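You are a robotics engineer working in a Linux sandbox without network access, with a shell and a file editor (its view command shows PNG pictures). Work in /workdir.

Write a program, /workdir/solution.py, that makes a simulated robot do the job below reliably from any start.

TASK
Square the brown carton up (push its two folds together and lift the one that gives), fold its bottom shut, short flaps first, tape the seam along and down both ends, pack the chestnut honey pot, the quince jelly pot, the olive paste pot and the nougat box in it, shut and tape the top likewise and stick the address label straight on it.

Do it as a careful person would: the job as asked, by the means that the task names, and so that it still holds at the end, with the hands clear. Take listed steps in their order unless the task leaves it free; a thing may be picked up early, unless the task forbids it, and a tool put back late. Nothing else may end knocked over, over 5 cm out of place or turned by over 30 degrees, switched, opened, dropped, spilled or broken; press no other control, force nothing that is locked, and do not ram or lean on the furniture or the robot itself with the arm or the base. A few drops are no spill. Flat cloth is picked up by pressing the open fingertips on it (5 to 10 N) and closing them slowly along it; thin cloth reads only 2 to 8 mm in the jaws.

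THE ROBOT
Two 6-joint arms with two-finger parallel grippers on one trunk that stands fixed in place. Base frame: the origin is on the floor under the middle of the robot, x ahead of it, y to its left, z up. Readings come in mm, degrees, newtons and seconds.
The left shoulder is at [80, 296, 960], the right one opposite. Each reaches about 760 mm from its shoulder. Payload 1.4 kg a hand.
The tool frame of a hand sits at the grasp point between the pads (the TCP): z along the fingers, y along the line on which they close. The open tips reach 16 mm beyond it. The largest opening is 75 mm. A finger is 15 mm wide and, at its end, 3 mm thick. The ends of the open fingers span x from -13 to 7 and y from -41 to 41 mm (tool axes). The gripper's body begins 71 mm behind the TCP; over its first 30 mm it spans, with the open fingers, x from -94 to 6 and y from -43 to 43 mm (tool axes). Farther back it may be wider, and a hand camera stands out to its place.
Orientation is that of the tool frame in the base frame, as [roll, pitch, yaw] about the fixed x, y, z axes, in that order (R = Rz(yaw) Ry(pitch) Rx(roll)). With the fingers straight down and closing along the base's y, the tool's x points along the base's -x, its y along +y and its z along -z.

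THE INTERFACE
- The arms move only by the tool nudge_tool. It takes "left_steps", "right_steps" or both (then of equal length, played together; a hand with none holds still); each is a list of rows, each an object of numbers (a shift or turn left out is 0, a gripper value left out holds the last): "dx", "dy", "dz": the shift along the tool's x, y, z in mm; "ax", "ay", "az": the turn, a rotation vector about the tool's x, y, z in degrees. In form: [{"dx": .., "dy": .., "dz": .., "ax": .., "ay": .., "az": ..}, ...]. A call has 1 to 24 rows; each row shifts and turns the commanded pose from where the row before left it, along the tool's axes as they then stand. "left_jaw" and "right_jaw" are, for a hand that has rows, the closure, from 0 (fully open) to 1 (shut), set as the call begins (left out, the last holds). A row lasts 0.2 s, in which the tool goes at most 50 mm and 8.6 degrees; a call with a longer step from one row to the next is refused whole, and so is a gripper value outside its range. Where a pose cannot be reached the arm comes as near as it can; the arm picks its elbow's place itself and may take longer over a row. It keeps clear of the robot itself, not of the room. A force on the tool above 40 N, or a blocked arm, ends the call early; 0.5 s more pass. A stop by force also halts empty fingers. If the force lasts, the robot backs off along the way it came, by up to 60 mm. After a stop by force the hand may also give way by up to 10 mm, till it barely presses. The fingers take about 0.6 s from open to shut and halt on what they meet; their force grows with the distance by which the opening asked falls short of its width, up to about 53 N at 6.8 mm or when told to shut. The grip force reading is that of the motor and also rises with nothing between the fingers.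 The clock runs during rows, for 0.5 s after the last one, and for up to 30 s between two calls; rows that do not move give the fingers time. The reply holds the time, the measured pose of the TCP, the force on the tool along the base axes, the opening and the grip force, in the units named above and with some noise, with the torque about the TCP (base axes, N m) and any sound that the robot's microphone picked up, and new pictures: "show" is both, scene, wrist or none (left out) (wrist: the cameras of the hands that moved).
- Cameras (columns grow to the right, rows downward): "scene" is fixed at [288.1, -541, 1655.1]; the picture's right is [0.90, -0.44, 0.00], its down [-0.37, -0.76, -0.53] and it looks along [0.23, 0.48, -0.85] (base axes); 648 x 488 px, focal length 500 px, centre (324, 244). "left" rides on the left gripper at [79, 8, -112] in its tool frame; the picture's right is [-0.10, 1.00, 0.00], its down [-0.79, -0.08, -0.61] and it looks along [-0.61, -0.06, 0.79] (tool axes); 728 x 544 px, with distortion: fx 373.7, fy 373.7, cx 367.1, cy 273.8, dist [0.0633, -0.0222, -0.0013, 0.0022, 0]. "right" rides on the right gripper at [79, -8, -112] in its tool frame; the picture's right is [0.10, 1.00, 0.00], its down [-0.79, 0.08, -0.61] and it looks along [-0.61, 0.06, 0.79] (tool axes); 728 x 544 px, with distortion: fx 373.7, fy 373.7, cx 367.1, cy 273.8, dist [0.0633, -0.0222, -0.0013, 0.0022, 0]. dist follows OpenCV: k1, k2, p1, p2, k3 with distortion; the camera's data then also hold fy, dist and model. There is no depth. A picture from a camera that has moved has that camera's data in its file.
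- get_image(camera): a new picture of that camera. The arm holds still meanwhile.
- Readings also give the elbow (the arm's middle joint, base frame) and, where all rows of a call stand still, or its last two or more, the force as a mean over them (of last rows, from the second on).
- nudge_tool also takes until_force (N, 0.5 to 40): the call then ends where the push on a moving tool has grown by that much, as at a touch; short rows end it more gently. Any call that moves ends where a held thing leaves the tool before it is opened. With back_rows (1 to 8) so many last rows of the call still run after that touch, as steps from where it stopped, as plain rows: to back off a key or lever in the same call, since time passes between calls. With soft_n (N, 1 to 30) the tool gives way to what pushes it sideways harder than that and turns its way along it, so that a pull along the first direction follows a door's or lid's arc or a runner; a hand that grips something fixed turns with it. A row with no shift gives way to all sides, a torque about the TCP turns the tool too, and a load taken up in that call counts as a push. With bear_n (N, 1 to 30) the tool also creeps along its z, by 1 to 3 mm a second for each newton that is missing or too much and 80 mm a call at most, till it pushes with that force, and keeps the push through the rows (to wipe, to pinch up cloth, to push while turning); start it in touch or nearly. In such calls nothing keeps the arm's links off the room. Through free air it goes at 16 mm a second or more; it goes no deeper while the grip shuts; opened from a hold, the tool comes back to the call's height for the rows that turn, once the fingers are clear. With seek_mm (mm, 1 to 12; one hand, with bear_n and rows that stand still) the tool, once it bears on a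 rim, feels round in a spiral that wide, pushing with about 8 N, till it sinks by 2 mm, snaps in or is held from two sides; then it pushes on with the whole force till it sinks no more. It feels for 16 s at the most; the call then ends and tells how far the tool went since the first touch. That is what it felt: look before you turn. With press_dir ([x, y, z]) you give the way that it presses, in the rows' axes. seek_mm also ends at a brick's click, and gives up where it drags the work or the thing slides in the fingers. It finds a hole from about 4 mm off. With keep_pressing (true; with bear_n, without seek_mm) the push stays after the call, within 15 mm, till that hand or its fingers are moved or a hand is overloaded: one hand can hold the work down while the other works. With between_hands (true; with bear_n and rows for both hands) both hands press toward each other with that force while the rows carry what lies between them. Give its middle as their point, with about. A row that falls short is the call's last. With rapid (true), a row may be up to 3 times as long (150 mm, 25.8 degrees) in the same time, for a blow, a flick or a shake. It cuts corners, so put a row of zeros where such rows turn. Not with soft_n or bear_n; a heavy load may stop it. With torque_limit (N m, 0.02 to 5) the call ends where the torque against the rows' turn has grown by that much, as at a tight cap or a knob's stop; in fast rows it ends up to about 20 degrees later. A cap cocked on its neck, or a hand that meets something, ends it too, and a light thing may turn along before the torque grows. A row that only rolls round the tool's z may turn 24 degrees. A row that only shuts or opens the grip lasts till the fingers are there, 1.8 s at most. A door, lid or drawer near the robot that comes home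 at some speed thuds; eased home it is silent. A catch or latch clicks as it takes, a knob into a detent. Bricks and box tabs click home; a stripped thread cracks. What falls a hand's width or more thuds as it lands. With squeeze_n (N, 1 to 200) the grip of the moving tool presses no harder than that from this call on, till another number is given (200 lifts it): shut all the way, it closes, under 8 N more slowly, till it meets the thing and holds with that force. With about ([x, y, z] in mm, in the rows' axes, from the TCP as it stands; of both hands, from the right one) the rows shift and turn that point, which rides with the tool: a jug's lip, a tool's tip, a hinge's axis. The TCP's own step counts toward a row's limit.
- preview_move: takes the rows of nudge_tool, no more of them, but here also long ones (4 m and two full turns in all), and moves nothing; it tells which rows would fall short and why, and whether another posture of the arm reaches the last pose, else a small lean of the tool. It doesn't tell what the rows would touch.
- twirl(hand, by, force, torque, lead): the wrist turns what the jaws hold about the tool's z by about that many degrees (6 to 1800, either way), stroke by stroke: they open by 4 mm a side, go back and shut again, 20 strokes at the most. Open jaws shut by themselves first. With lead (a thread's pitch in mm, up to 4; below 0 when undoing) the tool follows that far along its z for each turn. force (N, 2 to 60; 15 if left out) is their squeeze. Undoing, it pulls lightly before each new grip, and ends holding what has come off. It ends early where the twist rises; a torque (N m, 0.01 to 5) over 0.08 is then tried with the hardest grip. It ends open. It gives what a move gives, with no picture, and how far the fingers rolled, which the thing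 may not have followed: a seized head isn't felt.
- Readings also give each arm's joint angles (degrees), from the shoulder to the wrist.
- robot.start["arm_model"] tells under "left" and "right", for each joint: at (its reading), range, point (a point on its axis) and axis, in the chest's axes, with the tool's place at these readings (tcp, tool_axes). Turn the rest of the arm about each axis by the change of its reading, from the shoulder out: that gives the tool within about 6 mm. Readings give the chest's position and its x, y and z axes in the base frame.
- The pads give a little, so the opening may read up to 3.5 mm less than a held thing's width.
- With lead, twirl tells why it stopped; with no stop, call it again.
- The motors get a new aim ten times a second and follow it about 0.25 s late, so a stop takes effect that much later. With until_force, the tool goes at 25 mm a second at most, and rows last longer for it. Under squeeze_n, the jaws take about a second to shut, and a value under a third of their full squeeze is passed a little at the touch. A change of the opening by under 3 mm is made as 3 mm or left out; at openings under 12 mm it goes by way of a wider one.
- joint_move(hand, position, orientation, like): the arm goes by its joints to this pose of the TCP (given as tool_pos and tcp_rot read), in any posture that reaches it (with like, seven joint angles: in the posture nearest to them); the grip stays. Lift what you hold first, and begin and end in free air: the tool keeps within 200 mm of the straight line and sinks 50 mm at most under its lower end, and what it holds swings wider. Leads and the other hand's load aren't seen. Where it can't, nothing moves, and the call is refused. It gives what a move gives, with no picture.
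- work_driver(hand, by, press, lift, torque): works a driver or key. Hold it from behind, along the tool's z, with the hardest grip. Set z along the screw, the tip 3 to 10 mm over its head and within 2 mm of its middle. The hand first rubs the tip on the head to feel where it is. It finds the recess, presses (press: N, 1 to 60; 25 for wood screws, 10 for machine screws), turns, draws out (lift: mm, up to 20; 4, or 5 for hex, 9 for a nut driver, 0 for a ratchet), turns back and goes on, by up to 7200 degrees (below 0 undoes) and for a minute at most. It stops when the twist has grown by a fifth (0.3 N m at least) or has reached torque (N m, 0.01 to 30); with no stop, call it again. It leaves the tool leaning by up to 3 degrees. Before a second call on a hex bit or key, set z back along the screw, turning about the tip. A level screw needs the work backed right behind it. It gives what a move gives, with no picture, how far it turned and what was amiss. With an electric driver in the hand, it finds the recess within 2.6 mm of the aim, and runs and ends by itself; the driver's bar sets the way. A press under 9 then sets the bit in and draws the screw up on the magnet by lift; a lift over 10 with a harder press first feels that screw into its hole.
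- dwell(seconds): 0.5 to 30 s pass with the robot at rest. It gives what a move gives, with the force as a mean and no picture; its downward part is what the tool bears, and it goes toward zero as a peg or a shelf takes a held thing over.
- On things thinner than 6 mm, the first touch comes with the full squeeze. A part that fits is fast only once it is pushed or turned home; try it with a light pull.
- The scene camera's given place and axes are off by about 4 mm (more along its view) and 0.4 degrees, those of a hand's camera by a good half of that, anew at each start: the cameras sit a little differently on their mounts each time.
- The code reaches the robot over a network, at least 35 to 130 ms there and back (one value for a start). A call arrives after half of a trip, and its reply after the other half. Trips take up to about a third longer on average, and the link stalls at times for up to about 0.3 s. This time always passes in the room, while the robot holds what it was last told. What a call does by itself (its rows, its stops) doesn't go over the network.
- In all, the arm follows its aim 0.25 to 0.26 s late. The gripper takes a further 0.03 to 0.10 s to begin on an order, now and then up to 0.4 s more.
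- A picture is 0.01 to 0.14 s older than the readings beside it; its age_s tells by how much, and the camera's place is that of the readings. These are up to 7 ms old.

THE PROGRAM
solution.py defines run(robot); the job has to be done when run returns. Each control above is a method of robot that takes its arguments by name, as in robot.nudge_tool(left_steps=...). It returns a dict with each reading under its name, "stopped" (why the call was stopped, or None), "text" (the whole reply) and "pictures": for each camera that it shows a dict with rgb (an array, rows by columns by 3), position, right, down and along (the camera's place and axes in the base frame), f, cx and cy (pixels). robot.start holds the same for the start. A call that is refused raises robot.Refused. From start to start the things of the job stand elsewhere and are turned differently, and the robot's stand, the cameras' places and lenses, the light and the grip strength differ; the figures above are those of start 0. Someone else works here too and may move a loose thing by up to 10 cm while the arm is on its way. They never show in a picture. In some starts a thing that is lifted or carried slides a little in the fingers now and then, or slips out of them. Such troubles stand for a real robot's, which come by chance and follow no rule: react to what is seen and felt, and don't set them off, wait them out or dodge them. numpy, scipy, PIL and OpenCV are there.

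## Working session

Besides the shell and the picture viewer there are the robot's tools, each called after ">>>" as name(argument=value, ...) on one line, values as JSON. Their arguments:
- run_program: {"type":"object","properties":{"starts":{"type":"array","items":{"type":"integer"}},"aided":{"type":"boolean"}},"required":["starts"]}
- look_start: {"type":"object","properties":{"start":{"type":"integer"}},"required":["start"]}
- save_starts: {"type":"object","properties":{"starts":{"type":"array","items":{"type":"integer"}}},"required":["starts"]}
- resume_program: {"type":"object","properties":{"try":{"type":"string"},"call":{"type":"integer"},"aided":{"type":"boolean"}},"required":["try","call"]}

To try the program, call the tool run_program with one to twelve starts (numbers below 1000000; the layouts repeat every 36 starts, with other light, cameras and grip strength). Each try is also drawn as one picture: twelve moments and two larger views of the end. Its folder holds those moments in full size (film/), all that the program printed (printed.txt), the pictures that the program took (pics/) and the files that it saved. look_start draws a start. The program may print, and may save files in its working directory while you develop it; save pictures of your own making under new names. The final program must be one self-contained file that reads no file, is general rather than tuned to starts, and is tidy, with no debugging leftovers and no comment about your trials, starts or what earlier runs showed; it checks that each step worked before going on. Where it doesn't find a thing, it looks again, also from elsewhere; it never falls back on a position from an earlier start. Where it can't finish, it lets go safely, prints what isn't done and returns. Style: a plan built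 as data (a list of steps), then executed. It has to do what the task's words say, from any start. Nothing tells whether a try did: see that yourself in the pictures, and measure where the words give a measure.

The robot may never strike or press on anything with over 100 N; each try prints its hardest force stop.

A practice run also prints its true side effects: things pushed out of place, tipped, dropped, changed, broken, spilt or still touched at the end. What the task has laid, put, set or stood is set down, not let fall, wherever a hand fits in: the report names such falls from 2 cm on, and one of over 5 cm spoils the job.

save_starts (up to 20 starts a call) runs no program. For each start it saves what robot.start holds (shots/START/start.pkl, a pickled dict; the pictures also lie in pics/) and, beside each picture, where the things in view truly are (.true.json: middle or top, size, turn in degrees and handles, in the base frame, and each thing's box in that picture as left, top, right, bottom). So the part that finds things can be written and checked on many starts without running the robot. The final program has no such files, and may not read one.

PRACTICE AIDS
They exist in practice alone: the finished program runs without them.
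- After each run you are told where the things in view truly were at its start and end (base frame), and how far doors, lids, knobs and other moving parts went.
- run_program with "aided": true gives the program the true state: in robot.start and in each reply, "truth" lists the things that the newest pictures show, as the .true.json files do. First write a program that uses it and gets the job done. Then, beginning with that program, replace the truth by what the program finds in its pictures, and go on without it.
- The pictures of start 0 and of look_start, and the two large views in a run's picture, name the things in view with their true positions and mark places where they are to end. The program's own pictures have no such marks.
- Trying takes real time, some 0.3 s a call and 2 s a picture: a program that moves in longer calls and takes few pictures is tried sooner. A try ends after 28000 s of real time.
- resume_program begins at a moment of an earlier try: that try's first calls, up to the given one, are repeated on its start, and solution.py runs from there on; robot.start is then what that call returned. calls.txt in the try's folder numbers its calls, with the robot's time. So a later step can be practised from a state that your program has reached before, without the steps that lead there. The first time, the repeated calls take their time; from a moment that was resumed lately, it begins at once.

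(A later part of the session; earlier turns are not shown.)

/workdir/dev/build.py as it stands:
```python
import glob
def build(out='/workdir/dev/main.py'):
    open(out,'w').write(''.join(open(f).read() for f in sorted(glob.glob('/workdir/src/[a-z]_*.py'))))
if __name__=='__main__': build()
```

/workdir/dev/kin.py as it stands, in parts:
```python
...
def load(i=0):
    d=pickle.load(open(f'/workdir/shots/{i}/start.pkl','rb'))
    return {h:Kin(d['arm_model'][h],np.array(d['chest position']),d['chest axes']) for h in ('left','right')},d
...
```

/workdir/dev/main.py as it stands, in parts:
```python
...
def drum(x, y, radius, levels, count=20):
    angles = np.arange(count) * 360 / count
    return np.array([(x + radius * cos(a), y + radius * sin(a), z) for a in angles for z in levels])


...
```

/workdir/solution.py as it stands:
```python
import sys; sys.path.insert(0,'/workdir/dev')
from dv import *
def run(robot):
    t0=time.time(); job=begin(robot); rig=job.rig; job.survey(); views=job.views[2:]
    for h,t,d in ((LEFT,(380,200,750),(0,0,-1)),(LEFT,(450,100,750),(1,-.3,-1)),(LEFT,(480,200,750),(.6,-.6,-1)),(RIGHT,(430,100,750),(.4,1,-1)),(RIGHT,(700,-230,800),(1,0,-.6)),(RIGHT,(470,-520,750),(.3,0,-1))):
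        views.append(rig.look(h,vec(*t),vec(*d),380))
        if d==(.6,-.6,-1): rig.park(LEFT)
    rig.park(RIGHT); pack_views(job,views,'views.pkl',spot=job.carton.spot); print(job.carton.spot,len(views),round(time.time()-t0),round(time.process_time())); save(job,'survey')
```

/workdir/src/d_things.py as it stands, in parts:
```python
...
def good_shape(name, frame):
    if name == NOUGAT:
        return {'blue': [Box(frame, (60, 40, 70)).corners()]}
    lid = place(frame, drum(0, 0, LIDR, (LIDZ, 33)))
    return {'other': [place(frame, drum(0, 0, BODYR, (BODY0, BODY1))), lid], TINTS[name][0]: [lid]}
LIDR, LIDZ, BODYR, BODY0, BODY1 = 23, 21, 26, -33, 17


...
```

```bash
cd /workdir && cat src/b_vision.py; cat dev/dv.py dev/dry.py
```

```text
# ---------------------------------------------------------------- pictures

TABLE_TINT = vec(-0.23, -0.25)


def ramp(values, zero, one):
    return np.clip((values - zero) / (one - zero), 0, 1)


def log_colours(rgb):
    """Per pixel: log(red / green), log(blue / green), log(green)."""
    level = np.log(cv2.GaussianBlur(rgb.astype(np.float32), (0, 0), 0.8) + 4)
    return np.dstack([level[..., 0] - level[..., 1], level[..., 2] - level[..., 1], level[..., 1]])


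def colour_cast(rgb):
    """A camera's colour cast and brightness, taken from the green table."""
    colours = log_colours(rgb)
    green = (colours[..., 0] < -0.05) & (colours[..., 1] < -0.1) & (colours[..., 2] > 3.8)
    if green.mean() < 0.01:
        return vec(0, 0, 4.8)
    return np.median(colours[green], 0) - np.r_[TABLE_TINT, 0]


COLOURS = {
    'table': lambda r, b, v: ramp(r, -0.04, -0.14) * ramp(b, 0, -0.1) * ramp(b, -0.85, -0.5) * ramp(v, -1.3, -0.9),
    'card': lambda r, b, v: (np.minimum(ramp(r, -0.2, 0.17), ramp(b, -0.1, -0.32)) * ramp(r, 0.5, 0.36)
                             * ramp(b, -0.85, -0.62) * ramp(v, -2.0, -1.3)),
    'red': lambda r, b, v: ramp(r, 0.1, 0.8) * ramp(b, -0.9, -0.55),
    'tape': lambda r, b, v: ramp(b, -0.45, -0.95) * ramp(r, 0.0, 0.25),
    'yellow': lambda r, b, v: ramp(r, -0.1, 0.02) * ramp(r, 0.32, 0.22) * ramp(b, -0.4, -0.52) * ramp(b, -1.0, -0.8),
    'olive': lambda r, b, v: ramp(b, -0.45, -0.75) * ramp(r, 0.1, -0.05),
    'other': lambda r, b, v: np.maximum.reduce([ramp(r, -0.18, 0), ramp(b, -0.4, -0.8), ramp(b, -0.15, 0.2)]),
    'white': lambda r, b, v: ramp(np.hypot(r, b), 0.3, 0.1) * ramp(v, -0.1, 0.4),
    'blue': lambda r, b, v: ramp(b - r, 0.15, 0.6),
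    'dark': lambda r, b, v: ramp(np.hypot(r + 0.06, b - 0.05), 0.26, 0.14) * ramp(v, 0.25, -0.1),
}


def camera_frame(picture):
    axes_given = np.array([picture['right'], picture['down'], picture['along']], float).T
    return pose(picture['position'], Rotation.from_matrix(axes_given).as_matrix())


def own_hand_parts(width):
    """Convex parts of the gripper in the tool frame."""
    fingers = [[(x, s * (width / 2 + y), z) for x, y, z in
                [(-13, 0, 14), (7, 0, 14), (-13, 4, 14), (7, 4, 14), (5, 0, -68), (5, 28, -68), (5, 28, -55),
                 (-92, 0, -68), (-92, 28, -68), (-92, 0, -55), (-92, 28, -55)]] for s in (-1, 1)]
    return [np.array(finger, float) for finger in fingers] + [block((-94, 8), (-46, 46), (-112, -61)).corners()]


class View:
    """A picture free of distortion, with the camera's frame and the pixels that tell nothing."""

    def __init__(self, camera, picture, cast):
        self.camera, self.read = camera, camera_frame(picture)
        self.frame, self.q = self.read, None
        self.focal, self.centre = vec(picture['f'], picture.get('fy', picture['f'])), vec(picture['cx'], picture['cy'])
        self.rgb = np.ascontiguousarray(picture['rgb'])
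        self.hidden = np.zeros(self.rgb.shape[:2], np.uint8)
        if 'dist' in picture:
            lens = np.array([[self.focal[0], 0, self.centre[0]], [0, self.focal[1], self.centre[1]], [0, 0, 1]])
            self.rgb = cv2.undistort(self.rgb, lens, np.array(picture['dist'], float))
            inside = cv2.undistort(255 - self.hidden, lens, np.array(picture['dist'], float))
            self.hidden = cv2.dilate((inside < 250).astype(np.uint8), np.ones((5, 5)))
        self.colours = log_colours(self.rgb) - cast.astype(np.float32)
        self.likeness = {}

    def like(self, colour):
        if colour not in self.likeness:
            self.likeness[colour] = COLOURS[colour](*np.moveaxis(self.colours, 2, 0)).astype(np.float32)
        return self.likeness[colour]

    def local(self, points, frame=None):
        frame = self.frame if frame is None else frame
        return (np.asarray(points, float) - frame[:3, 3]) @ frame[:3, :3]

    def project(self, points, frame=None):
        local = self.local(points, frame)
        return local[..., :2] / np.maximum(local[..., 2:], 8) * self.focal + self.centre

    def ray(self, pixels):
        flat = (np.asarray(pixels, float) - self.centre) / self.focal
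        return unit(np.concatenate([flat, np.ones(flat.shape[:-1] + (1,))], -1) @ self.frame[:3, :3].T)

    def on_level(self, pixels, z):
        ray = self.ray(pixels)
        return self.frame[:3, 3] + ray * (z - self.frame[2, 3]) / ray[..., 2:]

    def outline(self, parts, frame=None, grow=0):
        mask = np.zeros_like(self.hidden)
        for part in parts:
            if self.local(part, frame)[:, 2].max() > 8:
                hull = cv2.convexHull(np.clip(self.project(part, frame) * 8, -2e5, 2e5).astype(np.int32))
                cv2.fillConvexPoly(mask, hull, 1, shift=3)
        return cv2.dilate(mask, np.ones((2 * grow + 1,) * 2)) if grow else mask

    def hide_balls(self, middles, radii):
        for pixel, depth, radius in zip(self.project(middles), self.local(middles)[:, 2], radii):
            if depth > radius + 20 and np.abs(pixel).max() < 3000:
                cv2.circle(self.hidden, tuple(int(p) for p in pixel), int((radius + 5) * self.focal[0] / depth), 1, -1)

    def at(self, image, pixels, outside=0.0, order=1):
        return map_coordinates(image, [pixels[..., 1], pixels[..., 0]], order=order, cval=outside)

    def sees(self, points):
        return (self.at(self.hidden, self.project(points), 1, 0) == 0) & (self.local(points)[..., 2] > 20)

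    def sample(self, colour, points):
        """How much of the colour shows at these points; 0 where they can't be seen."""
        return self.at(self.like(colour), self.project(points)) * self.sees(points)


def rim_samples(view, frame, parts, hidden, gap):
    """Points along the outline of convex parts: (corner, corner, share), their pixels and outward normals."""
    corners, pairs, first = view.project(np.vstack(parts), frame), [], 0
    ahead = view.local(np.vstack(parts), frame)[:, 2] > 15
    for part in parts:
        hull = first + cv2.convexHull(corners[first:first + len(part)].astype(np.float32), returnPoints=False).ravel()
        if ahead[hull].all() and len(hull) > 2:
            pairs += list(zip(hull, np.roll(hull, -1)))
        first += len(part)
    pairs = np.array(pairs, int).reshape(-1, 2)
    counts = np.clip(norm(corners[pairs[:, 1]] - corners[pairs[:, 0]]) / gap + 0.7, 0, 40).astype(int)
    a, b = np.repeat(pairs, counts, 0).T
    share = np.concatenate([(np.arange(n) + 0.5) / n for n in counts if n] or [[]])[:, None]
    points = np.vstack(parts)
    pixels = view.project(points[a] * (1 - share) + points[b] * share, frame)
    along = unit(corners[b] - corners[a])
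    normals = np.c_[along[:, 1], -along[:, 0]]
    covered = view.outline(parts, frame)
    free = view.at(hidden, pixels, 1, 0) == 0
    for out in (1.6, 5):
        free &= view.at(covered, pixels + out * normals, 1, 0) == 0
    return a[free], b[free], share[free], pixels[free], normals[free]


def find_steps(view, image, hidden, pixels, normals, reach, width=3):
    """Where the image drops most along each normal: distance in pixels, and size of the drop."""
    steps = np.arange(-reach - width, reach + width + 1)
    lines = pixels[:, None] + steps[None, :, None] * normals[:, None]
    values, blind = view.at(image, lines), view.at(hidden, lines, 1, 0)
    count = 2 * reach + 1
    drop = sum(values[:, width - k:][:, :count] - values[:, width + k:][:, :count] for k in range(1, width + 1)) / width
    drop[(blind[:, :count] + blind[:, 2 * width:]) > 0] = 0
    best = np.clip((drop * (1 - 0.3 * (steps[width:-width] / reach) ** 2)).argmax(1), 1, count - 2)
    before, peak, after = (drop[np.arange(len(best)), best + k] for k in (-1, 0, 1))
    return best - reach + np.clip(0.5 * (before - after) / np.minimum(before - 2 * peak + after, -1e-6), -1, 1), peak


class Fit:
    """Fits the outlines of a model to pictures.

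    shape(values) gives {colour: convex parts}; screens, in the same form, are where outlines can't be told.
    Each camera may also lie a little off its frame. With sway, the cameras' frames depend on further
    unknowns: sway(view, extra) gives the frame.
    """

    def __init__(self, shape, guess, spread, views, reach=24, screens=(), sway=None, extra_spread=(), gap=12):
        self.shape, self.views, self.gap = shape, views, gap
        self.sway = sway or (lambda view, extra: view.frame)
        self.own, self.shared = len(guess), len(guess) + len(extra_spread)
        slack = [vec(.8, .8, .8, .12, .12, .12) if sway else vec(2.5, 2.5, 2.5, .5, .5, .5) for _ in views]
        self.prior = np.r_[guess, np.zeros(len(extra_spread) + 6 * len(views))]
        self.spread = np.concatenate([spread, extra_spread] + slack)
        self.all = self.prior.copy()
        self.hidden = [{colour: view.hidden | view.outline(parts, grow=2) for colour, parts in dict(screens).items()}
                       for view in views]
        for radius in [r for r in (48, 36, 24, 24, 16, 16, 10, 10, 6, 4, 4) if r <= reach]:
            self.improve(radius)
        self.values, self.extra = self.all[:self.own], self.all[self.own:self.shared]

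    def frame(self, index, values=None):
        values = self.all if values is None else values
        return nudged(self.sway(self.views[index], values[self.own:self.shared]), values[self.shared + 6 * index:][:6])

    def improve(self, radius):
        tiny, unit_steps = 1e-3, np.eye(len(self.all))
        shapes = [self.shape(self.all[:self.own] + tiny * step[:self.own]) for step in unit_steps[:self.own]]
        shape, slopes, misses, looked = self.shape(self.all[:self.own]), [], [], 0
        for index, view in enumerate(self.views):
            frame = self.frame(index)
            others = [*range(self.own, self.shared), *range(self.shared + 6 * index, self.shared + 6 * index + 6)]
            frames = [self.frame(index, self.all + tiny * unit_steps[k]) for k in others]
            for colour, parts in shape.items():
                hidden = self.hidden[index].get(colour, view.hidden)
                a, b, share, pixels, normals = rim_samples(view, frame, parts, hidden, self.gap)
                miss, drop = find_steps(view, view.like(colour), hidden, pixels, normals, radius)
                good, looked = drop > 0.3, looked + len(a)

                def across(model, camera):
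                    points = np.vstack(model[colour])
                    moved = view.project(points[a] * (1 - share) + points[b] * share, camera) - pixels
                    return (moved * normals).sum(1)[good] / tiny
                slope = np.zeros((good.sum(), len(self.all)))
                slope[:, :self.own] = np.transpose([across(model, frame) for model in shapes])
                slope[:, others] = np.transpose([across(shape, camera) for camera in frames])
                slopes.append(slope)
                misses.append(miss[good])
        slope, miss, scale = np.vstack(slopes), np.concatenate(misses), max(radius / 4, 0.9)
        change, stiffness = np.zeros(len(self.all)), self.spread ** -2.0
        for soften in (3, 1.5, 1, 1):
            weight = 1 / (1 + ((miss - slope @ change) / (scale * soften)) ** 2) / (2 * scale) ** 2
            system = slope.T @ (slope * weight[:, None]) + np.diag(stiffness)
            change = np.linalg.solve(system, slope.T @ (weight * miss) + stiffness * (self.prior - self.all))
        self.all = self.all + change
        self.matched = int((np.abs(miss - slope @ change) < 2).sum())
        self.quality = self.matched / max(looked, 1)
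        self.system, self.doubt = system, np.sqrt(np.diag(np.linalg.inv(system)))[:self.own]


def table_moves(about, reach, step, turns=(0,)):
    """Ways in which a thing may have been shifted on the table and turned about a point; and how far."""
    steps = np.arange(-int(reach / step), int(reach / step) + 1) * step
    x, y, yaw = np.reshape(np.meshgrid(steps, steps, turns), (3, -1))
    return pose(about + np.c_[x, y, 0 * x], spin(2, yaw)) @ pose(-about), np.hypot(x, y) + 2 * np.abs(yaw)


def match(views, marks, frames):
    """For each frame of a thing, how well its marks (colour, points, weight) show: 1 at best.

    Points may come with normals; they then count only where they face the camera.
    """
    score, turns = np.zeros(len(frames)), np.swapaxes(frames[:, :3, :3], 1, 2)
    for colour, given, weight in marks:
        given = np.asarray(given, float)
        points, shown, seen = given[:, :3] @ turns + frames[:, None, :3, 3], 0.0, 0.0
        for view in views:
            pixels = np.rint(view.project(points)).astype(int)
            column, row = (np.clip(pixels[..., k], 0, size - 1) for k, size in enumerate(view.hidden.shape[::-1]))
            sees = (view.hidden[row, column] == 0) & (column == pixels[..., 0]) & (row == pixels[..., 1])
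            if given.shape[1] > 3:
                sees &= (unit(view.frame[:3, 3] - points) * (given[:, 3:] @ turns)).sum(-1) > 0.3
            shown, seen = shown + (view.like(colour)[row, column] * sees).mean(1), seen + sees.mean(1)
        score += weight * (shown + 0.06) / (seen + 0.15)
    return score
"""development harness: checkpoints, logging"""
import sys, pickle, os, time, traceback, gzip
sys.path.insert(0,'/workdir/dev')
from main import *
import main
np.set_printoptions(precision=1,suppress=True,linewidth=220)
class Proxy:
    def __init__(s,r,n=0): s._r=r; s.n=n; s.start=r.start; s.Refused=r.Refused; s.truth={}; s.t=0; s.fresh={}
    def __getattr__(s,k):
        f=getattr(s._r,k)
        def g(**kw):
            r=f(**kw); s.n+=1; s.t=r.get('t',s.t)
            if r.get('truth'): s.fresh={t['name']:t for t in r['truth']}; s.truth.update(s.fresh)
            if r.get('stopped'): print(f'  STOP#{s.n}',r['stopped'][:110])
            for l in r.get('text','').split('\n'):
                if not l.startswith(('heard: rip','left_','right_','t:','chest','left joints','right joints','stopped','taken','force stops','stops so')) and l.strip() and 'stops so far' not in l: print(f'  #{s.n}',l[:150])
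            return r
        return g
def state(job,tag='',cams=('scene',),gun=False,names=()):
    rb=job.rig.robot; T={}; vs=[]
    for c in cams: vs.append(job.rig.picture(c)); T.update(rb.fresh)
    o=f'{tag} #{rb.n} |'
    for n,t in sorted(T.items(),key=lambda k:(k[0].split()[-2:],k[0])):
        if n=='brown carton': o+=f" C{[int(v) for v in t['centre']]} y{t['yaw']:.0f} t{t['tilt']}"
        elif 'flap' in n or 'wall' in n:
            if n.endswith(('right wall','back wall')) and 'brown carton left wall' in T: continue
            o+=' '+''.join(w[0] for w in n.split()[2:]).replace('bf','B').replace('tf','T')+f"{t['now']:.0f}"
        elif ('gun' in n and gun) or ('tape' in n and 'gun' not in n) or any(k in n for k in names): o+=f" {n[:10]}{t.get('centre')} y{t.get('yaw')} t{t.get('tilt')}"
    print(o); return vs
def rep(job,h,tag=''):
    a=job.rig[h]; e=change_between(a.tool,a.goal)
    print(f'{tag} {h[0]} p{a.tool[:3,3]} lag{e[:3]} {e[3:]} F{a.force} w{a.width} q{a.q.round().astype(int)}')
def save(job,name):
    rb=job.rig.robot; job.rig.robot=None; keep={k:job.__dict__.pop(k) for k in ('views','fit') if k in job.__dict__}
    pickle.dump((job,rb.n,rb.truth),open(f'ck_{name}.pkl','wb')); job.rig.robot=rb; job.__dict__.update(keep); print(f'== {name} call {rb.n} t{rb.t}')
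def restore(robot,run,name):
    job,n,truth=pickle.load(open(f'/workdir/runs/{run}/ck_{name}.pkl','rb')); job.rig.robot=Proxy(robot,n); job.rig.robot.truth=truth
    for k,v in Job.__new__(Job).__dict__.items(): pass
    job.__dict__.setdefault('gun',None); job.rig.__dict__.setdefault('heard',[]); c=job.carton
    if c is not None and 'tipped' not in c.__dict__: job.keep(Carton(np.r_[place(c.frame,c.folds()[:2].mean(0))[:2],yaw_of(c.frame[:3,2])],c.opened))
    return job
def begin(robot):
    rb=Proxy(robot); rb.truth={t['name']:t for t in robot.start.get('truth',[])}; return Job(rb)
def dump(obj,name):
    for v in obj.get('views',[]): v.likeness={}; v.colours=v.colours.astype(np.float16)
    pickle.dump(obj,open(name,'wb'))
    for v in obj.get('views',[]): v.colours=v.colours.astype(np.float32)
def undump(name):
    obj=pickle.load(open(name,'rb'))
    for v in obj.get('views',[]): v.colours=v.colours.astype(np.float32)
    return obj
def draw(view,parts=(),frame=None,col=(255,0,255),im=None,wire=False):
    if im is None:
        im=view.rgb[:,:,::-1].copy(); cv2.drawContours(im,cv2.findContours(view.hidden,1,1)[0],-1,(255,255,0),1)
    if wire:
        for p in parts: cv2.polylines(im,[cv2.convexHull(np.clip(view.project(p,frame)*8,-2e5,2e5).astype(np.int32))],True,col,1,shift=3)
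    elif len(parts): cv2.drawContours(im,cv2.findContours(view.outline(parts,frame),1,1)[0],-1,col,1)
    return im
def truth_things(job):
    T=job.rig.robot.truth; job.rig.things.pop('unknown',None)
    for n,t in T.items():
        if 'centre' in t and 'size' in t and 'carton' not in n and 'label' not in n.replace('label feeder','') and 'gun' not in n:
            job.rig.things[n]=[Box(flat_pose(*t['centre'][:2],t['yaw'],t['centre'][2]),t['size'])]
    print(list(job.rig.things))
def tip_pose(point,rotation): return pose(point-rotation@TIP,rotation)
def pad_pose(point,rotation,width,side): return pose(point-rotation@vec(-1,side*width/2,15),rotation)
def check(job,h,T,skip=('table','carton','other'),w=None):
    q,room=job.rig[h].reach(T); c=job.rig.clearance(h,q,skip=skip,width=w); print(h,q.round(),round(float(room)),round(float(c))); return room>0 and c>-3
def tilts(rig,n,z,spread,x=None):
    zz=unit(unit(z)+rig.random.normal(0,1,(n,3))*rig.random.uniform(0,spread,(n,1)))
    R=axes(zz,rig.random.normal(0,1,(n,3)) if x is None else np.broadcast_to(x,(n,3))+rig.random.normal(0,spread,(n,3)))
    return R,np.degrees(np.arccos(np.clip(zz@unit(z),-1,1)))
def spot_of(job):
    x,y,yaw=job.carton.spot; F=flat_pose(x,y,yaw,0)
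    return (lambda s,u,z: place(F,[u,110-s,z])),F[:3,0],F[:3,1]
def now(job,*names):
    T=job.rig.robot.truth; return [T.get('brown carton '+n,{}).get('now') for n in names]
def cs(job,tag=''):
    c=job.carton; print(f'{tag} fit {c.spot} o{c.opened:.0f} B{c.flaps[0].round().astype(int)} T{c.flaps[1].round().astype(int)} q{job.fit.quality:.2f}/{job.fit.matched}')
def sheet(job,views,name,parts=None,scale=.6,cols=3):
    ims=[cv2.resize(draw(v,job.carton.parts() if parts is None else parts,wire=True),(int(728*scale),int(544*scale)),interpolation=cv2.INTER_AREA) for v in views]
    ims+=[ims[0]*0]*(-len(ims)%min(cols,len(ims))); cv2.imwrite(name,np.vstack([np.hstack(ims[i:i+cols]) for i in range(0,len(ims),cols)]))
def why(rig,hand,ways,cost=0,skip=(),width=None,work=None,margin=0,other=None):
    q,room=rig[hand].reach(ways); ok=np.where(room.min(1)>3)[0]; print(' WHY',hand,'reach',len(ok),'of',len(q),'per pt',(room>3).sum(0))
    if not len(ok): k=room.min(1).argmax(); print('  best room',room[k],q[k,room[k].argmin()]); return
    ok=ok[:1200]; g=np.concatenate([rig.clearance(hand,q[p],skip,width,work,other) for p in np.array_split(ok,len(ok)//40+1)]); print('  clear per pt',(g>0).sum(0))
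    k=ok[g.min(1).argmax()]; m,r=rig[hand].balls(q[k],width); out=[]
    for n,bs in [('trunk',TRUNK),*rig.things.items(),('work',work or [])]:
        if n in skip: continue
        for i,b in enumerate(bs):
            d=b.distance(m)-r
            if n=='work': d[...,-20:]+=MAY_TOUCH
            j=np.unravel_index(d.argmin(),d.shape); out.append((round(float(d.min())),n,i,'pt',int(j[0]),'ball',int(j[1])))
    o=rig[LEFT if hand==RIGHT else RIGHT].balls(other); d=(norm(m[...,:,None,:]-o[0][...,None,:,:])-o[1]-r[:,None]-8); j=np.unravel_index(d.argmin(),d.shape); out.append((round(float(d.min())),'other',[int(v) for v in j]))
    print('  gaps',g[g.min(1).argmax()],'z',ways[k,0,:3,2]*100,ways[k,-1,:3,2]*100,sorted(out,key=lambda v:v[0])[:3])
_choose=Rig.choose
def _c(s,*a,**k):
    try: return _choose(s,*a,**k)
    except Trouble:
        if VERBOSE[0]: why(s,*a,**k)
        raise
Rig.choose=_c; VERBOSE=[True]
def gun_truth(job):
    t=[t for n,t in job.rig.robot.truth.items() if 'gun' in n][0]; return flat_pose(*t['centre'][:2],t['yaw'],749)@pose((141,-50.5,0))
def tq(job,h): return np.array(job.rig.reply.get(h+'_ft_torque',[0,0,0]))*10
def others(job,skip=('carton','pot','nougat','feeder','leaflet')):
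    for n,t in job.rig.robot.fresh.items():
        if not any(k in n for k in skip): print('   ',{k:v for k,v in t.items() if k not in('box',)})
def snap(job,name,target,direction,dist=260,hand=LEFT,**k):
    v=job.rig.look(hand,target,direction,dist,**k)
    if v is not None: cv2.imwrite(name,v.rgb[:,:,::-1])
    else: print('no view',name)
    return v
LOG=[]
_play=Rig.play
def _p(s,rows,*a,**k):
    r=_play(s,rows,*a,**k)
    for h in rows: LOG.append(dict(hand=h,aim=s[h].aim,read=s[h].read,force=s[h].force,torque=np.array(s.reply.get(h+'_ft_torque',[0,0,0])),tag=TAG[0]))
    return r
Rig.play=_p; TAG=['']
def tube(job,tag=''):
    rb=job.rig.robot; job.rig.picture('scene'); T=rb.fresh
    ax=[t['axis'] for n,t in T.items() if n.endswith('wall')]
    print(tag,f'#{rb.n}','axis',ax[:1],{n.split()[2][0]:[int(v) for v in t['centre']] for n,t in T.items() if n.endswith('wall')},[int(v) for v in T.get('brown carton',{}).get('centre',[])])
def truth_goods(job):
    for n in GOODS:
        t=job.rig.robot.truth[n]; job.rig.things[n]=[good_at(n,t['centre'][0]-4,t['centre'][1]-2,t['yaw'])]
def goods(job,tag='',cams=('scene',)):
    T={}
    for c in cams: job.rig.picture(c); T.update(job.rig.robot.fresh)
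    print(tag,*[f"{n[:3]}{[int(v) for v in t['centre']]} t{t['tilt']}" for n,t in T.items() if n in GOODS or n=='brown carton'])
def pack_views(job,views,name,**more):
    out=[dict(camera=v.camera,frame=v.frame,focal=v.focal,centre=v.centre,q=v.q,read=v.read,cast=job.rig.casts[v.camera],rgb=cv2.imencode('.jpg',v.rgb[:,:,::-1],[cv2.IMWRITE_JPEG_QUALITY,97,cv2.IMWRITE_JPEG_SAMPLING_FACTOR,cv2.IMWRITE_JPEG_SAMPLING_FACTOR_444])[1],hidden=cv2.imencode('.png',v.hidden)[1]) for v in views if v is not None]
    pickle.dump(dict(views=out,truth=job.rig.robot.truth,**more),open(name,'wb'))
def load_views(name):
    o=pickle.load(open(name,'rb')); vs=[]
    for d in o['views']:
        F=d['frame']; v=View(d['camera'],dict(rgb=cv2.imdecode(d['rgb'],1)[:,:,::-1],f=d['focal'][0],fy=d['focal'][1],cx=d['centre'][0],cy=d['centre'][1],position=F[:3,3],right=F[:3,0],down=F[:3,1],along=F[:3,2]),d['cast'])
        v.hidden=cv2.imdecode(d['hidden'],0); v.q=d['q']; v.read=d['read']; vs.append(v)
    o['views']=vs; return o
"""dry run of solution.py with an ideal robot and blank pictures"""
import sys; sys.path.insert(0,'/workdir/dev'); sys.path.insert(0,'/workdir')
import os; os.makedirs('/tmp/dry',exist_ok=True); os.chdir('/tmp/dry')
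import dv
from dv import *
class Fake:
    Refused=KeyError; start={}
    def reply(s):
        r={'stopped':None,'text':'','t':0}
        for h in HANDS:
            r[h+'_tool_pos']=s.T[h][:3,3].tolist(); r[h+'_tcp_rot']=Rotation.from_matrix(s.T[h][:3,:3]).as_euler('xyz',degrees=True).tolist(); r[h+'_width']=s.w[h]; r[h+'_wrist_force']=[0,0,0]; r[h+'_gripper_force']=0
        return r
    def nudge_tool(s,**k):
        for h in HANDS:
            for r in k.get(h+'_steps',[]):
                d=vec(r['dx'],r['dy'],r['dz']); a=vec(r['ax'],r['ay'],r['az'])
                assert norm(d)<=50*(3 if k.get('rapid') else 1) and (norm(a)<=8.6*(3 if k.get('rapid') else 1) or norm(a[:2])<1e-3),r
                s.T[h]=s.T[h]@pose(d,turn(a))
            if h+'_jaw' in k: s.w[h]=75*(1-k[h+'_jaw']) if k[h+'_jaw']<1 or k.get('squeeze_n')!=200 else 21.8
        return s.reply()
    def dwell(s,**k): return s.reply()
    def get_image(s,camera):
        p=dict(pickle.load(open('/workdir/shots/5/start.pkl','rb'))['pictures'][camera])
        if camera in HANDS:
            F=s.T[camera]@s.job.rig[camera].given_mount; p.update(position=F[:3,3],right=F[:3,0],down=F[:3,1],along=F[:3,2]); p['rgb']=p['rgb']*0
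        return {'pictures':{camera:p}}
fake=Fake(); old=dv.restore
def restore(robot,run,name):
    job=old(robot,run,name); fake.T={h:job.rig[h].aim for h in HANDS}; fake.w={h:job.rig[h].width for h in HANDS}; fake.job=job; return job
dv.restore=restore; dv.state=lambda job,tag='',cams=('scene',),**k:[job.rig.picture(c) for c in cams]; dv.rep=dv.goods=dv.tube=lambda *a,**k:None
class F2:
    def __init__(s,shape,guess,*a,**k): s.values=np.array(guess,float); s.quality=1; s.matched=100; s.doubt=s.values*0
dv.Fit=main.Fit=F2
main.Rig.touch=lambda s,ways,far,**k:(s.move({h:shifted(s[h].goal,w*far/2) for h,w in ways.items()}),list(ways))[1]
main.match=dv.match=lambda views,marks,frames:np.ones(len(frames))
main.spot_gun=lambda views:fake.job.gun if fake.job.gun is not None else flat_pose(481,-507,15,749)@pose((141,-50.5,0))
main.GIVE*=0; main.STICK*=0
import solution; t=time.time(); solution.run(fake); print('DRY OK',round(time.time()-t,1))
```

View /workdir/start0/pics/000_scene.png

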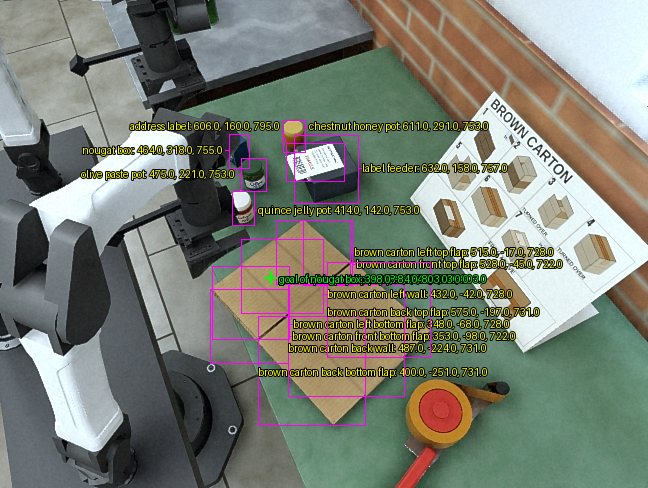

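```bash
cd /workdir && cat dev/layouts.py dev/t23.py; cat runs/072_start5/solution.py; for r in 022 030 039 047 069; do echo "--- $r"; cat runs/${r}_start5/solution.py; done
```

```text
from dv import *
import json,glob
def layout(s):
    T={}
    for f in glob.glob(f'/workdir/shots/{s}/pics/*.true.json'):
        for t in json.load(open(f))['things']: T[t['name']]=t
    return T
def carton_spot(T):
    if 'brown carton' in T: c=T['brown carton']; return vec(c['centre'][0],c['centre'][1],c['yaw']+90)
    for n,off in (('brown carton back wall',160),('brown carton right wall',190),('brown carton left wall',-30)):
        if n in T:
            w=T[n]; top=-np.array(w['axis']); yaw=yaw_of(top); return np.r_[np.array(w['centre'][:2])+off*vec(-sin(yaw),cos(yaw)),yaw]
if __name__=='__main__':
    ims=[];S=0.26
    for s in range(36):
        T=layout(s); im=np.full((int(720*S),int(1250*S),3),255,np.uint8)
        px=lambda p:np.stack([(480-np.asarray(p)[...,1])*S,(840-np.asarray(p)[...,0])*S],-1).astype(np.int32)
        def poly(c,col): cv2.fillConvexPoly(im,cv2.convexHull(px(c)),col)
        for x in (200,400,600): cv2.line(im,tuple(px([x,480]).tolist()),tuple(px([x,-800]).tolist()),(220,220,220))
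        for y in (300,0,-300): cv2.line(im,tuple(px([0,y]).tolist()),tuple(px([900,y]).tolist()),(220,220,220))
        poly(TRUNK[0].corners(),(90,90,90))
        sp=carton_spot(T)
        if sp is not None:
            for p in Carton(sp).parts(): poly(p,(90,160,210))
        for n,t in T.items():
            if 'size' in t and 'centre' in t and 'carton' not in n:
                col=(0,0,220) if 'gun' in n else (0,160,0) if 'pot' in n else (220,60,0) if 'noug' in n else (40,40,40) if 'feeder' in n else (200,200,200) if 'address' in n else (200,0,200)
                if 'pot' in n: cv2.circle(im,tuple(px(t['centre']).tolist()),int(26*S+.5),col,-1)
                else: poly(Box(flat_pose(*t['centre'][:2],t['yaw']),t['size']).corners(),col)
        cv2.putText(im,str(s),(3,15),0,.55,(0,0,0)); cv2.rectangle(im,(0,0),im.shape[1::-1],(0,0,0)); ims.append(im)
    cv2.imwrite('/workdir/v/a.png',np.vstack([np.hstack(ims[i:i+6]) for i in range(0,36,6)]))
from dv import *
ims=[]
for s in (4,9,15,17,24,30):
    o=load_views(f'/workdir/runs/073_start{s}/views.pkl'); V=o['views']; T=o['truth']; t=time.time()
    fr=-table_edge(V,-X,np.arange(-450,-90,4.),np.arange(-700,300,15.)); le=table_edge(V,Y,np.arange(250,650,4.),np.arange(fr+20,fr+600,15.))
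    lf=spot_leaflet(V[:1]+V[-3:]+V[1:17:3],fr); F=spot_label(V[:1]+V[17:21]); l=T['address label']
    print(s,fr,le,spot_leaflet.info,'label',None if F is None else np.r_[place(F,[57,0,0])-l['centre'],wrap(yaw_of(F[:3,0])-90-l['yaw'])],'cart',o['spot'][:2]-T['brown carton']['centre'][:2],round(time.time()-t,1))
    sc=Carton(o['spot']).parts()+[b.moved(F).corners() for b in FEEDER+[LABEL]]; G={}
    for rnd in (0,1):
      for n in GOODS:
        G[n]=g=spot_good(n,V[:1]+V[17:21]+V[1:9:2]*(s==24),vec(420,150,TABLE) if not rnd else G[n].frame[:3,3],300 if not rnd else 12,sc+[b.corners() for m,b in G.items() if m!=n and b is not None])
        if rnd or g is None: print('   ',n[:5],None if g is None else np.r_[g.frame[:2,3]-T[n]['centre'][:2],wrap(yaw_of(g.frame[:3,0])-T[n]['yaw'],180)*(n==NOUGAT)],np.round(spot_good.info,2).tolist(),end='')
    print(round(time.time()-t,1))
    v=V[20]; ims.append(draw(v,[b.corners() for b in list(G.values())+lf],wire=True)[:330,110:620])
cv2.imwrite('/workdir/v/a.png',np.vstack([np.hstack(ims[:3]),np.hstack(ims[3:])]))
import sys; sys.path.insert(0,'/workdir/dev')
from dv import *
def lab(job,tag,cams=('scene',)):
    vs=[job.rig.picture(c) for c in cams]; t=job.rig.robot.truth.get('address label',{}); print(tag,job.rig.robot.n,{k:v for k,v in t.items() if k not in('box','name')},job.rig[LEFT].force,job.rig[LEFT].width); return vs
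def run(robot):
    job=restore(robot,'071_start5','taped'); rig=job.rig; seam=job.seam()
    job.put_gun(); rig.park(RIGHT)
    snap(job,'e1.png',place(seam,(0,0,-40)),seam[:3,0]-Z,260,RIGHT); snap(job,'e2.png',place(seam,(227,0,-40)),-seam[:3,0]-Z,260)
    rig.park(RIGHT)
    views=[rig.look(LEFT,vec(580,135,795),d,250) for d in (vec(.5,0,-1),vec(1,-.5,-.7))]
    F=spot_label(views) if robot.start else flat_pose(545,153,-29,795); print(F[:3,3],yaw_of(F[:3,0])); job.label=F
    rig.things.pop('label feeder',None); rig.things['feeder']=[b.moved(F) for b in FEEDER]; save(job,'label')
    n=3000; r=rig.random; dip,sw,flip=r.uniform(0,12,n),r.uniform(-30,30,n),r.choice([-1,1],n)
    R=F[:3,:3]@spin(2,sw)@spin(1,dip)@axes(np.tile(X,(n,1)),y=np.outer(flip,Z))
    W=np.stack([by_tip(place(F,(x,0,z)),R) for x,z in ((-25,0),(15,0),(-10,8),(-40,60))],1)
    k=rig.choose(LEFT,W,dip+.3*abs(sw),['feeder'],20); print(rig.chosen,dip[k],sw[k],flip[k]); way=W[k]
    job.grasp(LEFT,way[0],way[1],24,30); rep(job,LEFT); job.label_in_hand=inverse(rig[LEFT].tool)@F
    snap(job,'a.png',place(F,(30,0,0)),vec(.3,1,-.6),280,RIGHT); lab(job,'pinched',(LEFT,)); save(job,'pinched')
    for i,f in enumerate(way[2:]):
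        rig.move({LEFT:f},step=5); v=lab(job,'pull',(RIGHT,LEFT)); cv2.imwrite(f'b{i}.png',np.hstack([w.rgb[:,:,::-1] for w in v]))
    save(job,'pulled')
--- 022
import sys; sys.path.insert(0,'/workdir/dev')
from dv import *
def run(robot):
    job=restore(robot,'021_start5','survey'); rig=job.rig; truth_things(job)
    P,t,l=spot_of(job)
    R,c=tilts(rig,3000,-Z,.5)
    a=P(185,10,732.5); b=a+t*70
    ways=np.stack([by_tip(p,R) for p in (a+Z*30,a,b)],1)
    k=rig.choose(LEFT,ways,c,skip=('carton','table'),width=0); print(rig.chosen); W=ways[k]
    rig.travel(LEFT,W[0],jaws={LEFT:0}); rig.move({LEFT:shifted(W[1],Z*7)}); print(rig.touch({LEFT:-Z},20)); rep(job,LEFT,'touch'); print('tip',place(rig[LEFT].tool,TIP))
    p0=place(rig[LEFT].tool,TIP)
    rig.shift(LEFT,t*72,step=10); rep(job,LEFT,'drag')
    d=place(rig[LEFT].tool,TIP)-p0; d[2]=0
    vs=state(job,'dragged',cams=('scene',))
    v=rig.look(RIGHT,P(250,-40,730),X*.3-Z,300)
    f=Fit(flat_shape,job.carton.spot()+np.r_[d[:2],0],(10,10,4),[v]+vs,24); print(f.values,f.quality,job.carton.spot()+np.r_[d[:2],0])
    job.keep(Carton.lying(*f.values)); save(job,'dragged')
    P,t,l=spot_of(job)
    for tilt in (40,35,30,25,20):
      for sg in (1,-1):
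        z=t*sin(tilt)-Z*cos(tilt); up=t*cos(tilt)+Z*sin(tilt)
        R=axes(z,y=up*sg); T=by_tip(P(255,-145,724),R,vec(-1,-sg*20,15))
        print(tilt,sg,end=' '); check(job,RIGHT,T,skip=('table','carton'),w=40)
--- 030
import sys; sys.path.insert(0,'/workdir/dev')
from dv import *
def run(robot):
    job=restore(robot,'022_start5','dragged'); rig=job.rig
    rig.things['gun']=[Box(flat_pose(481,-507,15,749),(307,135,58))]
    P,t,l=spot_of(job); rig.shift(LEFT,Z*50)
    n=3000; tilt=rig.random.uniform(20,50,n); sw=rig.random.uniform(-25,25,n); sg=rig.random.choice([-1,1],n)
    d=spin(2,sw)@t; z=d*sin(tilt)[:,None]-Z*cos(tilt)[:,None]; R=axes(z,y=t*sg[:,None])
    low=np.stack([np.full(n,-1.),-sg*3.,np.full(n,15.)],1)
    at=lambda s,u,zz:pose(P(s,u,zz)-np.einsum('nij,nj->ni',R,low),R)
    W=np.stack([at(146,u,zz) for u,zz in ((-143,760),(-143,726.5),(-120,726.5))],1)
    x,y,yaw=job.carton.spot(); rig.things['sweep']=[block((-118,130),(-270,180),(770,890),flat_pose(x,y,yaw,0))]
    k=rig.choose(LEFT,W,abs(tilt-42)+abs(sw),skip=('carton','table'),width=0); print(rig.chosen,tilt[k],sw[k],sg[k]); W=W[k]; del rig.things['sweep']
    rig.travel(LEFT,W[0],jaws={LEFT:0},margin=15); rig.move({LEFT:W[1]}); rig.settle({LEFT:W[1]},1)
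    rig.shift(LEFT,t*23,step=6)
    rig.shift(LEFT,-Z*14,step=3); rep(job,LEFT,'pin'); print(place(rig[LEFT].tool,low[k]))
    v=rig.look(RIGHT,P(300,-40,730),-Z,300)
    f=Fit(flat_shape,job.carton.spot()+np.r_[t[:2]*10,0],(10,10,4),[v],24); print(f.values,f.quality)
    job.keep(Carton.lying(*f.values)); save(job,'pinned')
    P,t,l=spot_of(job)
    tilt=rig.random.uniform(10,50,n); sw=rig.random.uniform(-50,35,n)
    d=spin(2,sw)@l; z=d*sin(tilt)[:,None]-Z*cos(tilt)[:,None]; R=axes(z,y=l*sg[:,None]); 
    W=np.stack([at(s,-100,zz) for s,zz in ((395,760),(395,723),(377,723),(220,865),(150,850))],1)
    k=rig.choose(RIGHT,W,abs(tilt-40)+.3*abs(sw),skip=('carton','table'),width=0); print(rig.chosen,tilt[k],sw[k],sg[k]); W=W[k]
    rig.travel(RIGHT,W[0],jaws={RIGHT:0},margin=15); rig.move({RIGHT:W[1]}); rig.settle({RIGHT:W[1]},1); rep(job,RIGHT,'low')
    rig.shift(RIGHT,l*8); print(rig.touch({RIGHT:l},30)); rep(job,RIGHT,'in'); save(job,'atfold')
    G=rig[RIGHT].goal
    for phi in (0,5,10,20,35,55,75,90):
        rig.move({RIGHT:shifted(G,l*(160*(1-cos(phi))+12*cos(phi))+Z*(160*sin(phi)-phi*.1))},step=6); rep(job,RIGHT,str(phi)); state(job,str(phi))
    rep(job,LEFT); save(job,'raised')
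--- 039
import sys; sys.path.insert(0,'/workdir/dev')
from dv import *
def run(robot):
    job=restore(robot,'037_start5','standing'); rig=job.rig; truth_things(job)
    v=rig.picture('scene'); a,b=v.on_level([[357,218],[465,358]],TABLE); print(a,b)
    rig.things['leaflet']=[block((0,200),(-215,215),(0,120),flat_pose(*((a+b)/2)[:2],yaw_of(a-b)-90)),block((50,150),(-215,215),(120,280),flat_pose(*((a+b)/2)[:2],yaw_of(a-b)-90))]
    job.keep(Carton((439,-22,-9),51))
    vs=[rig.look(RIGHT,job.carton.frame[:3,3],unit(X+Y*.4-Z*1.2),380),v]; job.measure(vs,shear=6,flaps=3); cs(job); save(job,'lying')
    c=job.carton; n=4000; best=[]
    for wall in (RIGHT_END,LEFT_END):
        G,sl,al=job.pinches(c,BOTTOM,wall,n); yaw=rig.random.uniform(-180,180,n); spot=np.array([390,-150])
        E0=c.changed(spot=(0,0,0),tipped=90).frame; E=pose(np.r_[spot,0],spin(2,yaw))@E0
        W=np.stack([c.frame@G@pose(-Z*45),c.frame@G,pose(Z*60)@c.frame@G,pose(Z*40)@E@G,E@G,E@G@pose(-Z*45)],1)
        q,room=rig[RIGHT].reach(W); ok=room.min(1)>5
        try:
            k0=rig.clearance(RIGHT,q[ok,:2],('carton',),30,c.boxes()).min(1); cost=.3*abs(wrap(yaw[ok],180))+3*np.maximum(15-k0,0)+3*np.maximum(15-room[ok].min(1),0)+1e3*(k0<0); k=np.where(ok)[0][cost.argmin()]
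            print(wall,ok.sum(),cost.min(),sl[k],al[k],yaw[k],q[k,1],q[k,4]); best.append((cost.min(),W[k],c.changed(spot=np.r_[spot,yaw[k]],tipped=90)))
        except ValueError: pass
    _,W,end=min(best,key=lambda b:b[0]); h=RIGHT
    rig.travel(h,W[0],jaws={h:30},margin=15); rig.settle({h:W[0]}); rig.move({h:W[1]},step=10); rig.settle({h:W[1]}); rep(job,h,'at')
    rig.grip(h,0,hold=5,squeeze_n=30); rep(job,h,'shut'); state(job)
    rig.move({h:W[2]},step=10); rep(job,h,'up'); rig.shift(h,-Z*15,step=5); rep(job,h,'down'); rig.shift(h,Z*15,step=5); rep(job,h,'up'); state(job); save(job,'lifted')
    rig[h].load=c.balls(W[1]); del rig.things['carton']
    rig.travel(h,W[3],step=22,twist=6,margin=15); rep(job,h,'turned'); state(job)
    rig.move({h:W[4]},step=6); rep(job,h,'set'); state(job); rig[h].load=np.zeros((0,4)); job.keep(end)
    rig.grip(h,30,hold=4); rig.move({h:W[5]}); rig.park(h)
    vs=[rig.look(RIGHT,job.carton.frame[:3,3],unit(X*.3+Y*.5-Z),420)]+state(job,'up'); job.measure(vs,shear=8,flaps=3,reach=36); cs(job); save(job,'standing'); sheet(job,vs,'a.png')
--- 047
import sys; sys.path.insert(0,'/workdir/dev')
from dv import *
def run(robot):
    job=restore(robot,'039_start5','lifted'); rig=job.rig; h=RIGHT
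    G=flat_pose(481,-507,15,749)@pose((141,-50.5,0)); rig.things['gun']=gun_boxes(G)
    c=job.carton; g=inverse(shifted(c.frame,60*Z))@rig[h].goal; wall=LEFT_END
    end=c.changed(spot=(0,0,-148),tipped=90,opened=74); end=end.changed(spot=end.spot+np.r_[vec(420,-120)-end.frame[:2,3],0])
    flap=lambda s:s.boxes()[4+wall].frame
    g=inverse(shifted(flap(c),60*Z))@rig[h].goal; E=flap(end)@g; print(rig[h].reach(E),E[:3,2])
    rig[h].load=c.balls(shifted(rig[h].goal,-60*Z)); del rig.things['carton']
    rig.travel(h,shifted(E,40*Z),step=22,twist=6,margin=15); state(job,'air'); rig.move({h:E},step=6); rig[h].load=np.zeros((0,4)); job.keep(end); state(job,'set'); save(job,'set')
    for a in (10,20,30,40,48):
        s=end.folded(BOTTOM,{wall:a}); rig.move({h:flap(s)@g},step=6,twist=3); print(a,rig[h].force,tq(job,h),change_between(rig[h].tool,rig[h].goal),end=''); state(job)
    rig.robot.dwell(seconds=4); rig.move({h:flap(end.folded(BOTTOM,{wall:27}))@g},step=6,twist=3)
    rig.grip(h,30,hold=4); rig.move({h:rig[h].goal@pose(-50*Z)}); job.keep(end.folded(BOTTOM,{wall:27}).opened_to(90,wall)); rig.park(h)
    vs=[rig.look(RIGHT,job.carton.frame[:3,3],unit(X*.3+Y*.5-Z),420)]+state(job,'up'); job.measure(vs,shear=5,flaps=4,reach=36); cs(job); save(job,'locked'); sheet(job,vs,'a.png')
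--- 069
import sys; sys.path.insert(0,'/workdir/dev')
from dv import *
def hook(job,k,off=None):
    if k=='lifted': print(k,job.rig[LEFT].force,job.rig[LEFT].width)
    if k=='down': print(off[LEFT],job.rig[LEFT].force,job.rig[LEFT].width,end=' '); goods(job,k,(LEFT,))
def run(robot):
    job=restore(robot,'067_start5','side'); rig=job.rig; SEAM=spin(2,122.)@X; FAR=np.cross(SEAM,Z); truth_goods(job)
    c=job.carton; L,R=c.wall_toward(SEAM),c.wall_toward(-SEAM)
    job.tip_over(c.changed(tipped=-90).placed((380,-55),L,SEAM),(-10,32),SEAM)
    job.find_carton([RIGHT],shear=.3,flaps=3); cs(job); save(job,'upright')
    job.bend(job.folding(TOP,{L:-52,R:-52})+[job.carton.folded(TOP,{L:-28,R:-28})],TOP,{LEFT:L,RIGHT:R}); state(job)
    for h in HANDS: job.let_go(h)
    job.find_carton([RIGHT],shear=.3,flaps=4); cs(job); state(job); rig.park(RIGHT); save(job,'splayed'); main.HOOK=hook
    for n in GOODS: job.pack(n,SEAM)
    snap(job,'a.png',job.carton.frame[:3,3],-Z,330); goods(job,'end',(LEFT,)); save(job,'packed')
```

```bash
cd /workdir && python - <<'E'
p='src/d_things.py'; s=open(p).read()
s=s.replace("drum(0, 0, LIDR, (LIDZ, 33))","drum(0, 0, 24, (22, 33))").replace("drum(0, 0, BODYR, (BODY0, BODY1))","drum(0, 0, 26, (-29, 17))").replace("LIDR, LIDZ, BODYR, BODY0, BODY1 = 23, 21, 26, -33, 17\n","")
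open(p,'w').write(s)
E
python dev/build.py; cd dev; python t23.py; python layouts.py; cat ../shots/0/pics/000_scene.true.json | python -c "
import json,sys
for t in json.load(sys.stdin)['things']:
    if 'label' in t['name'] or 'goal' in t['name'] or t['name']=='brown carton' or 'noug' in t['name']: print(t)"
```

```text
4 210.0 434.0 (np.float64(0.9231560149532825), array([ 640., -300.]), np.float64(0.0)) label [-1.5 -4.6 -0.6 -0.3] cart [-0.1 -3.8] 2.2
    chest [ 0.9 -4.  -0. ] [0.75, 0.82, 121.0, 5.71]    quinc [-2.3 -5.3  0. ] [0.65, 0.76, 138.0, 0.62]    olive [ 0.7 -3.5  0. ] [0.76, 0.48, 118.0, 0.19]    nouga [-1.1 -6.3 -0.5] [0.64, 0.77, 166.0, 4.04]3.6
9 254.0 386.0 (np.float64(0.9698088015456476), array([ 694., -360.]), np.float64(3.0000000000000004)) label [-3.8 -3.6  0.3 -0.9] cart [-1.4 -2.7] 1.6
    chest [-0.5 -1.   0. ] [0.62, 0.75, 80.0, 0.25]    quinc [-1.1 -2.5  0. ] [0.59, 0.78, 208.0, 5.66]    olive [-0.4 -3.1  0. ] [0.76, 0.33, 96.0, 5.45]    nouga [ 2.2 -1.9 -0.5] [0.72, 0.75, 186.0, 2.9]3.2
15 254.0 442.0 (np.float64(0.8207820389435299), array([ 684., -270.]), np.float64(0.0)) label [-5.1  3.1  0.  -0.1] cart [-3.3  3.2] 1.7
    chest [-4.9  2.3  0. ] [0.66, 0.89, 277.0, 0.06]    quinc [-2.1  2.1  0. ] [0.69, 0.91, 290.0, 0.04]    olive [-5.1 -1.8 -0. ] [0.87, 0.31, 57.0, 6.57]    nouga [-2.6  2.9  1. ] [0.73, 0.72, 102.0, 2.94]3.1
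17 202.0 438.0 (np.float64(0.8675185465755373), array([ 652., -300.]), np.float64(-12.0)) label [-9.6  0.8  0.1 -0.1] cart [-6.4  1.8] 1.5
    chest [-7.3  0.1  0. ] [0.59, 0.72, 187.0, 13.17]    quinc [-7.4  1.4  0. ] [0.74, 0.92, 270.0, 0.27]    olive [-5.4 -0.3 -0. ] [0.9, 0.5, 145.0, 0.51]    nouga [-5.6  1.3 -0.4] [0.8, 0.81, 209.0, 0.03]2.9
24 162.0 390.0 (np.float64(0.9530619040399325), array([ 612., -340.]), np.float64(0.0)) label [-6.9 -2.   0.9 -0.2] cart [-3.  -1.7] 1.6
    chest [-5.7  0.5 -0. ] [0.6, 0.52, 66.0, 6.21]    quinc [-5.9 -2.5 -0. ] [0.69, 0.91, 368.0, 0.05]    olive [-5.5 -1.8  0. ] [0.79, 0.39, 121.0, 0.29]    nouga [-4.1 -1.4 -0. ] [0.78, 0.9, 214.0, 2.98]4.2
30 350.0 538.0 (np.float64(0.9829021366067403), array([ 830., -170.]), np.float64(-9.0)) label [-1.6 -7.6  0.4 -0.9] cart [ 1.9 -3.5] 2.0
    chest [ 6.3 -5.5  0. ] [0.73, 0.91, 327.0, 0.28]    quinc [ 4.5 -6.7 -0. ] [0.69, 0.97, 330.0, 0.46]    olive [ 6.5 -3.7  0. ] [0.84, 0.28, 63.0, 13.89]    nouga [ 5.9 -6.6 -1.6] [0.83, 0.84, 173.0, 3.27]3.5
{'name': 'brown carton', 'centre': [441.0, -71.0, 722.0], 'size': [220.0, 101.0, 4.0], 'yaw': -73.0, 'tilt': 0, 'foot_top_z': [720.0, 723.0]}
{'name': 'nougat box', 'centre': [464.0, 318.0, 755.0], 'size': [60.0, 40.0, 70.0], 'yaw': 105.0, 'tilt': 0, 'foot_top_z': [720.0, 790.0], 'box': [229, 134, 249, 168]}
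{'name': 'address label', 'centre': [606.0, 160.0, 795.0], 'size': [76.0, 114.0, 0.0], 'yaw': -95.0, 'tilt': 0, 'foot_top_z': [794.0, 796.0], 'box': [286, 143, 344, 181]}
{'name': 'label feeder', 'centre': [632.0, 158.0, 757.0], 'size': [120.0, 118.0, 75.0], 'yaw': -95.0, 'tilt': 0, 'foot_top_z': [720.0, 795.0], 'box': [294, 135, 358, 203]}
```

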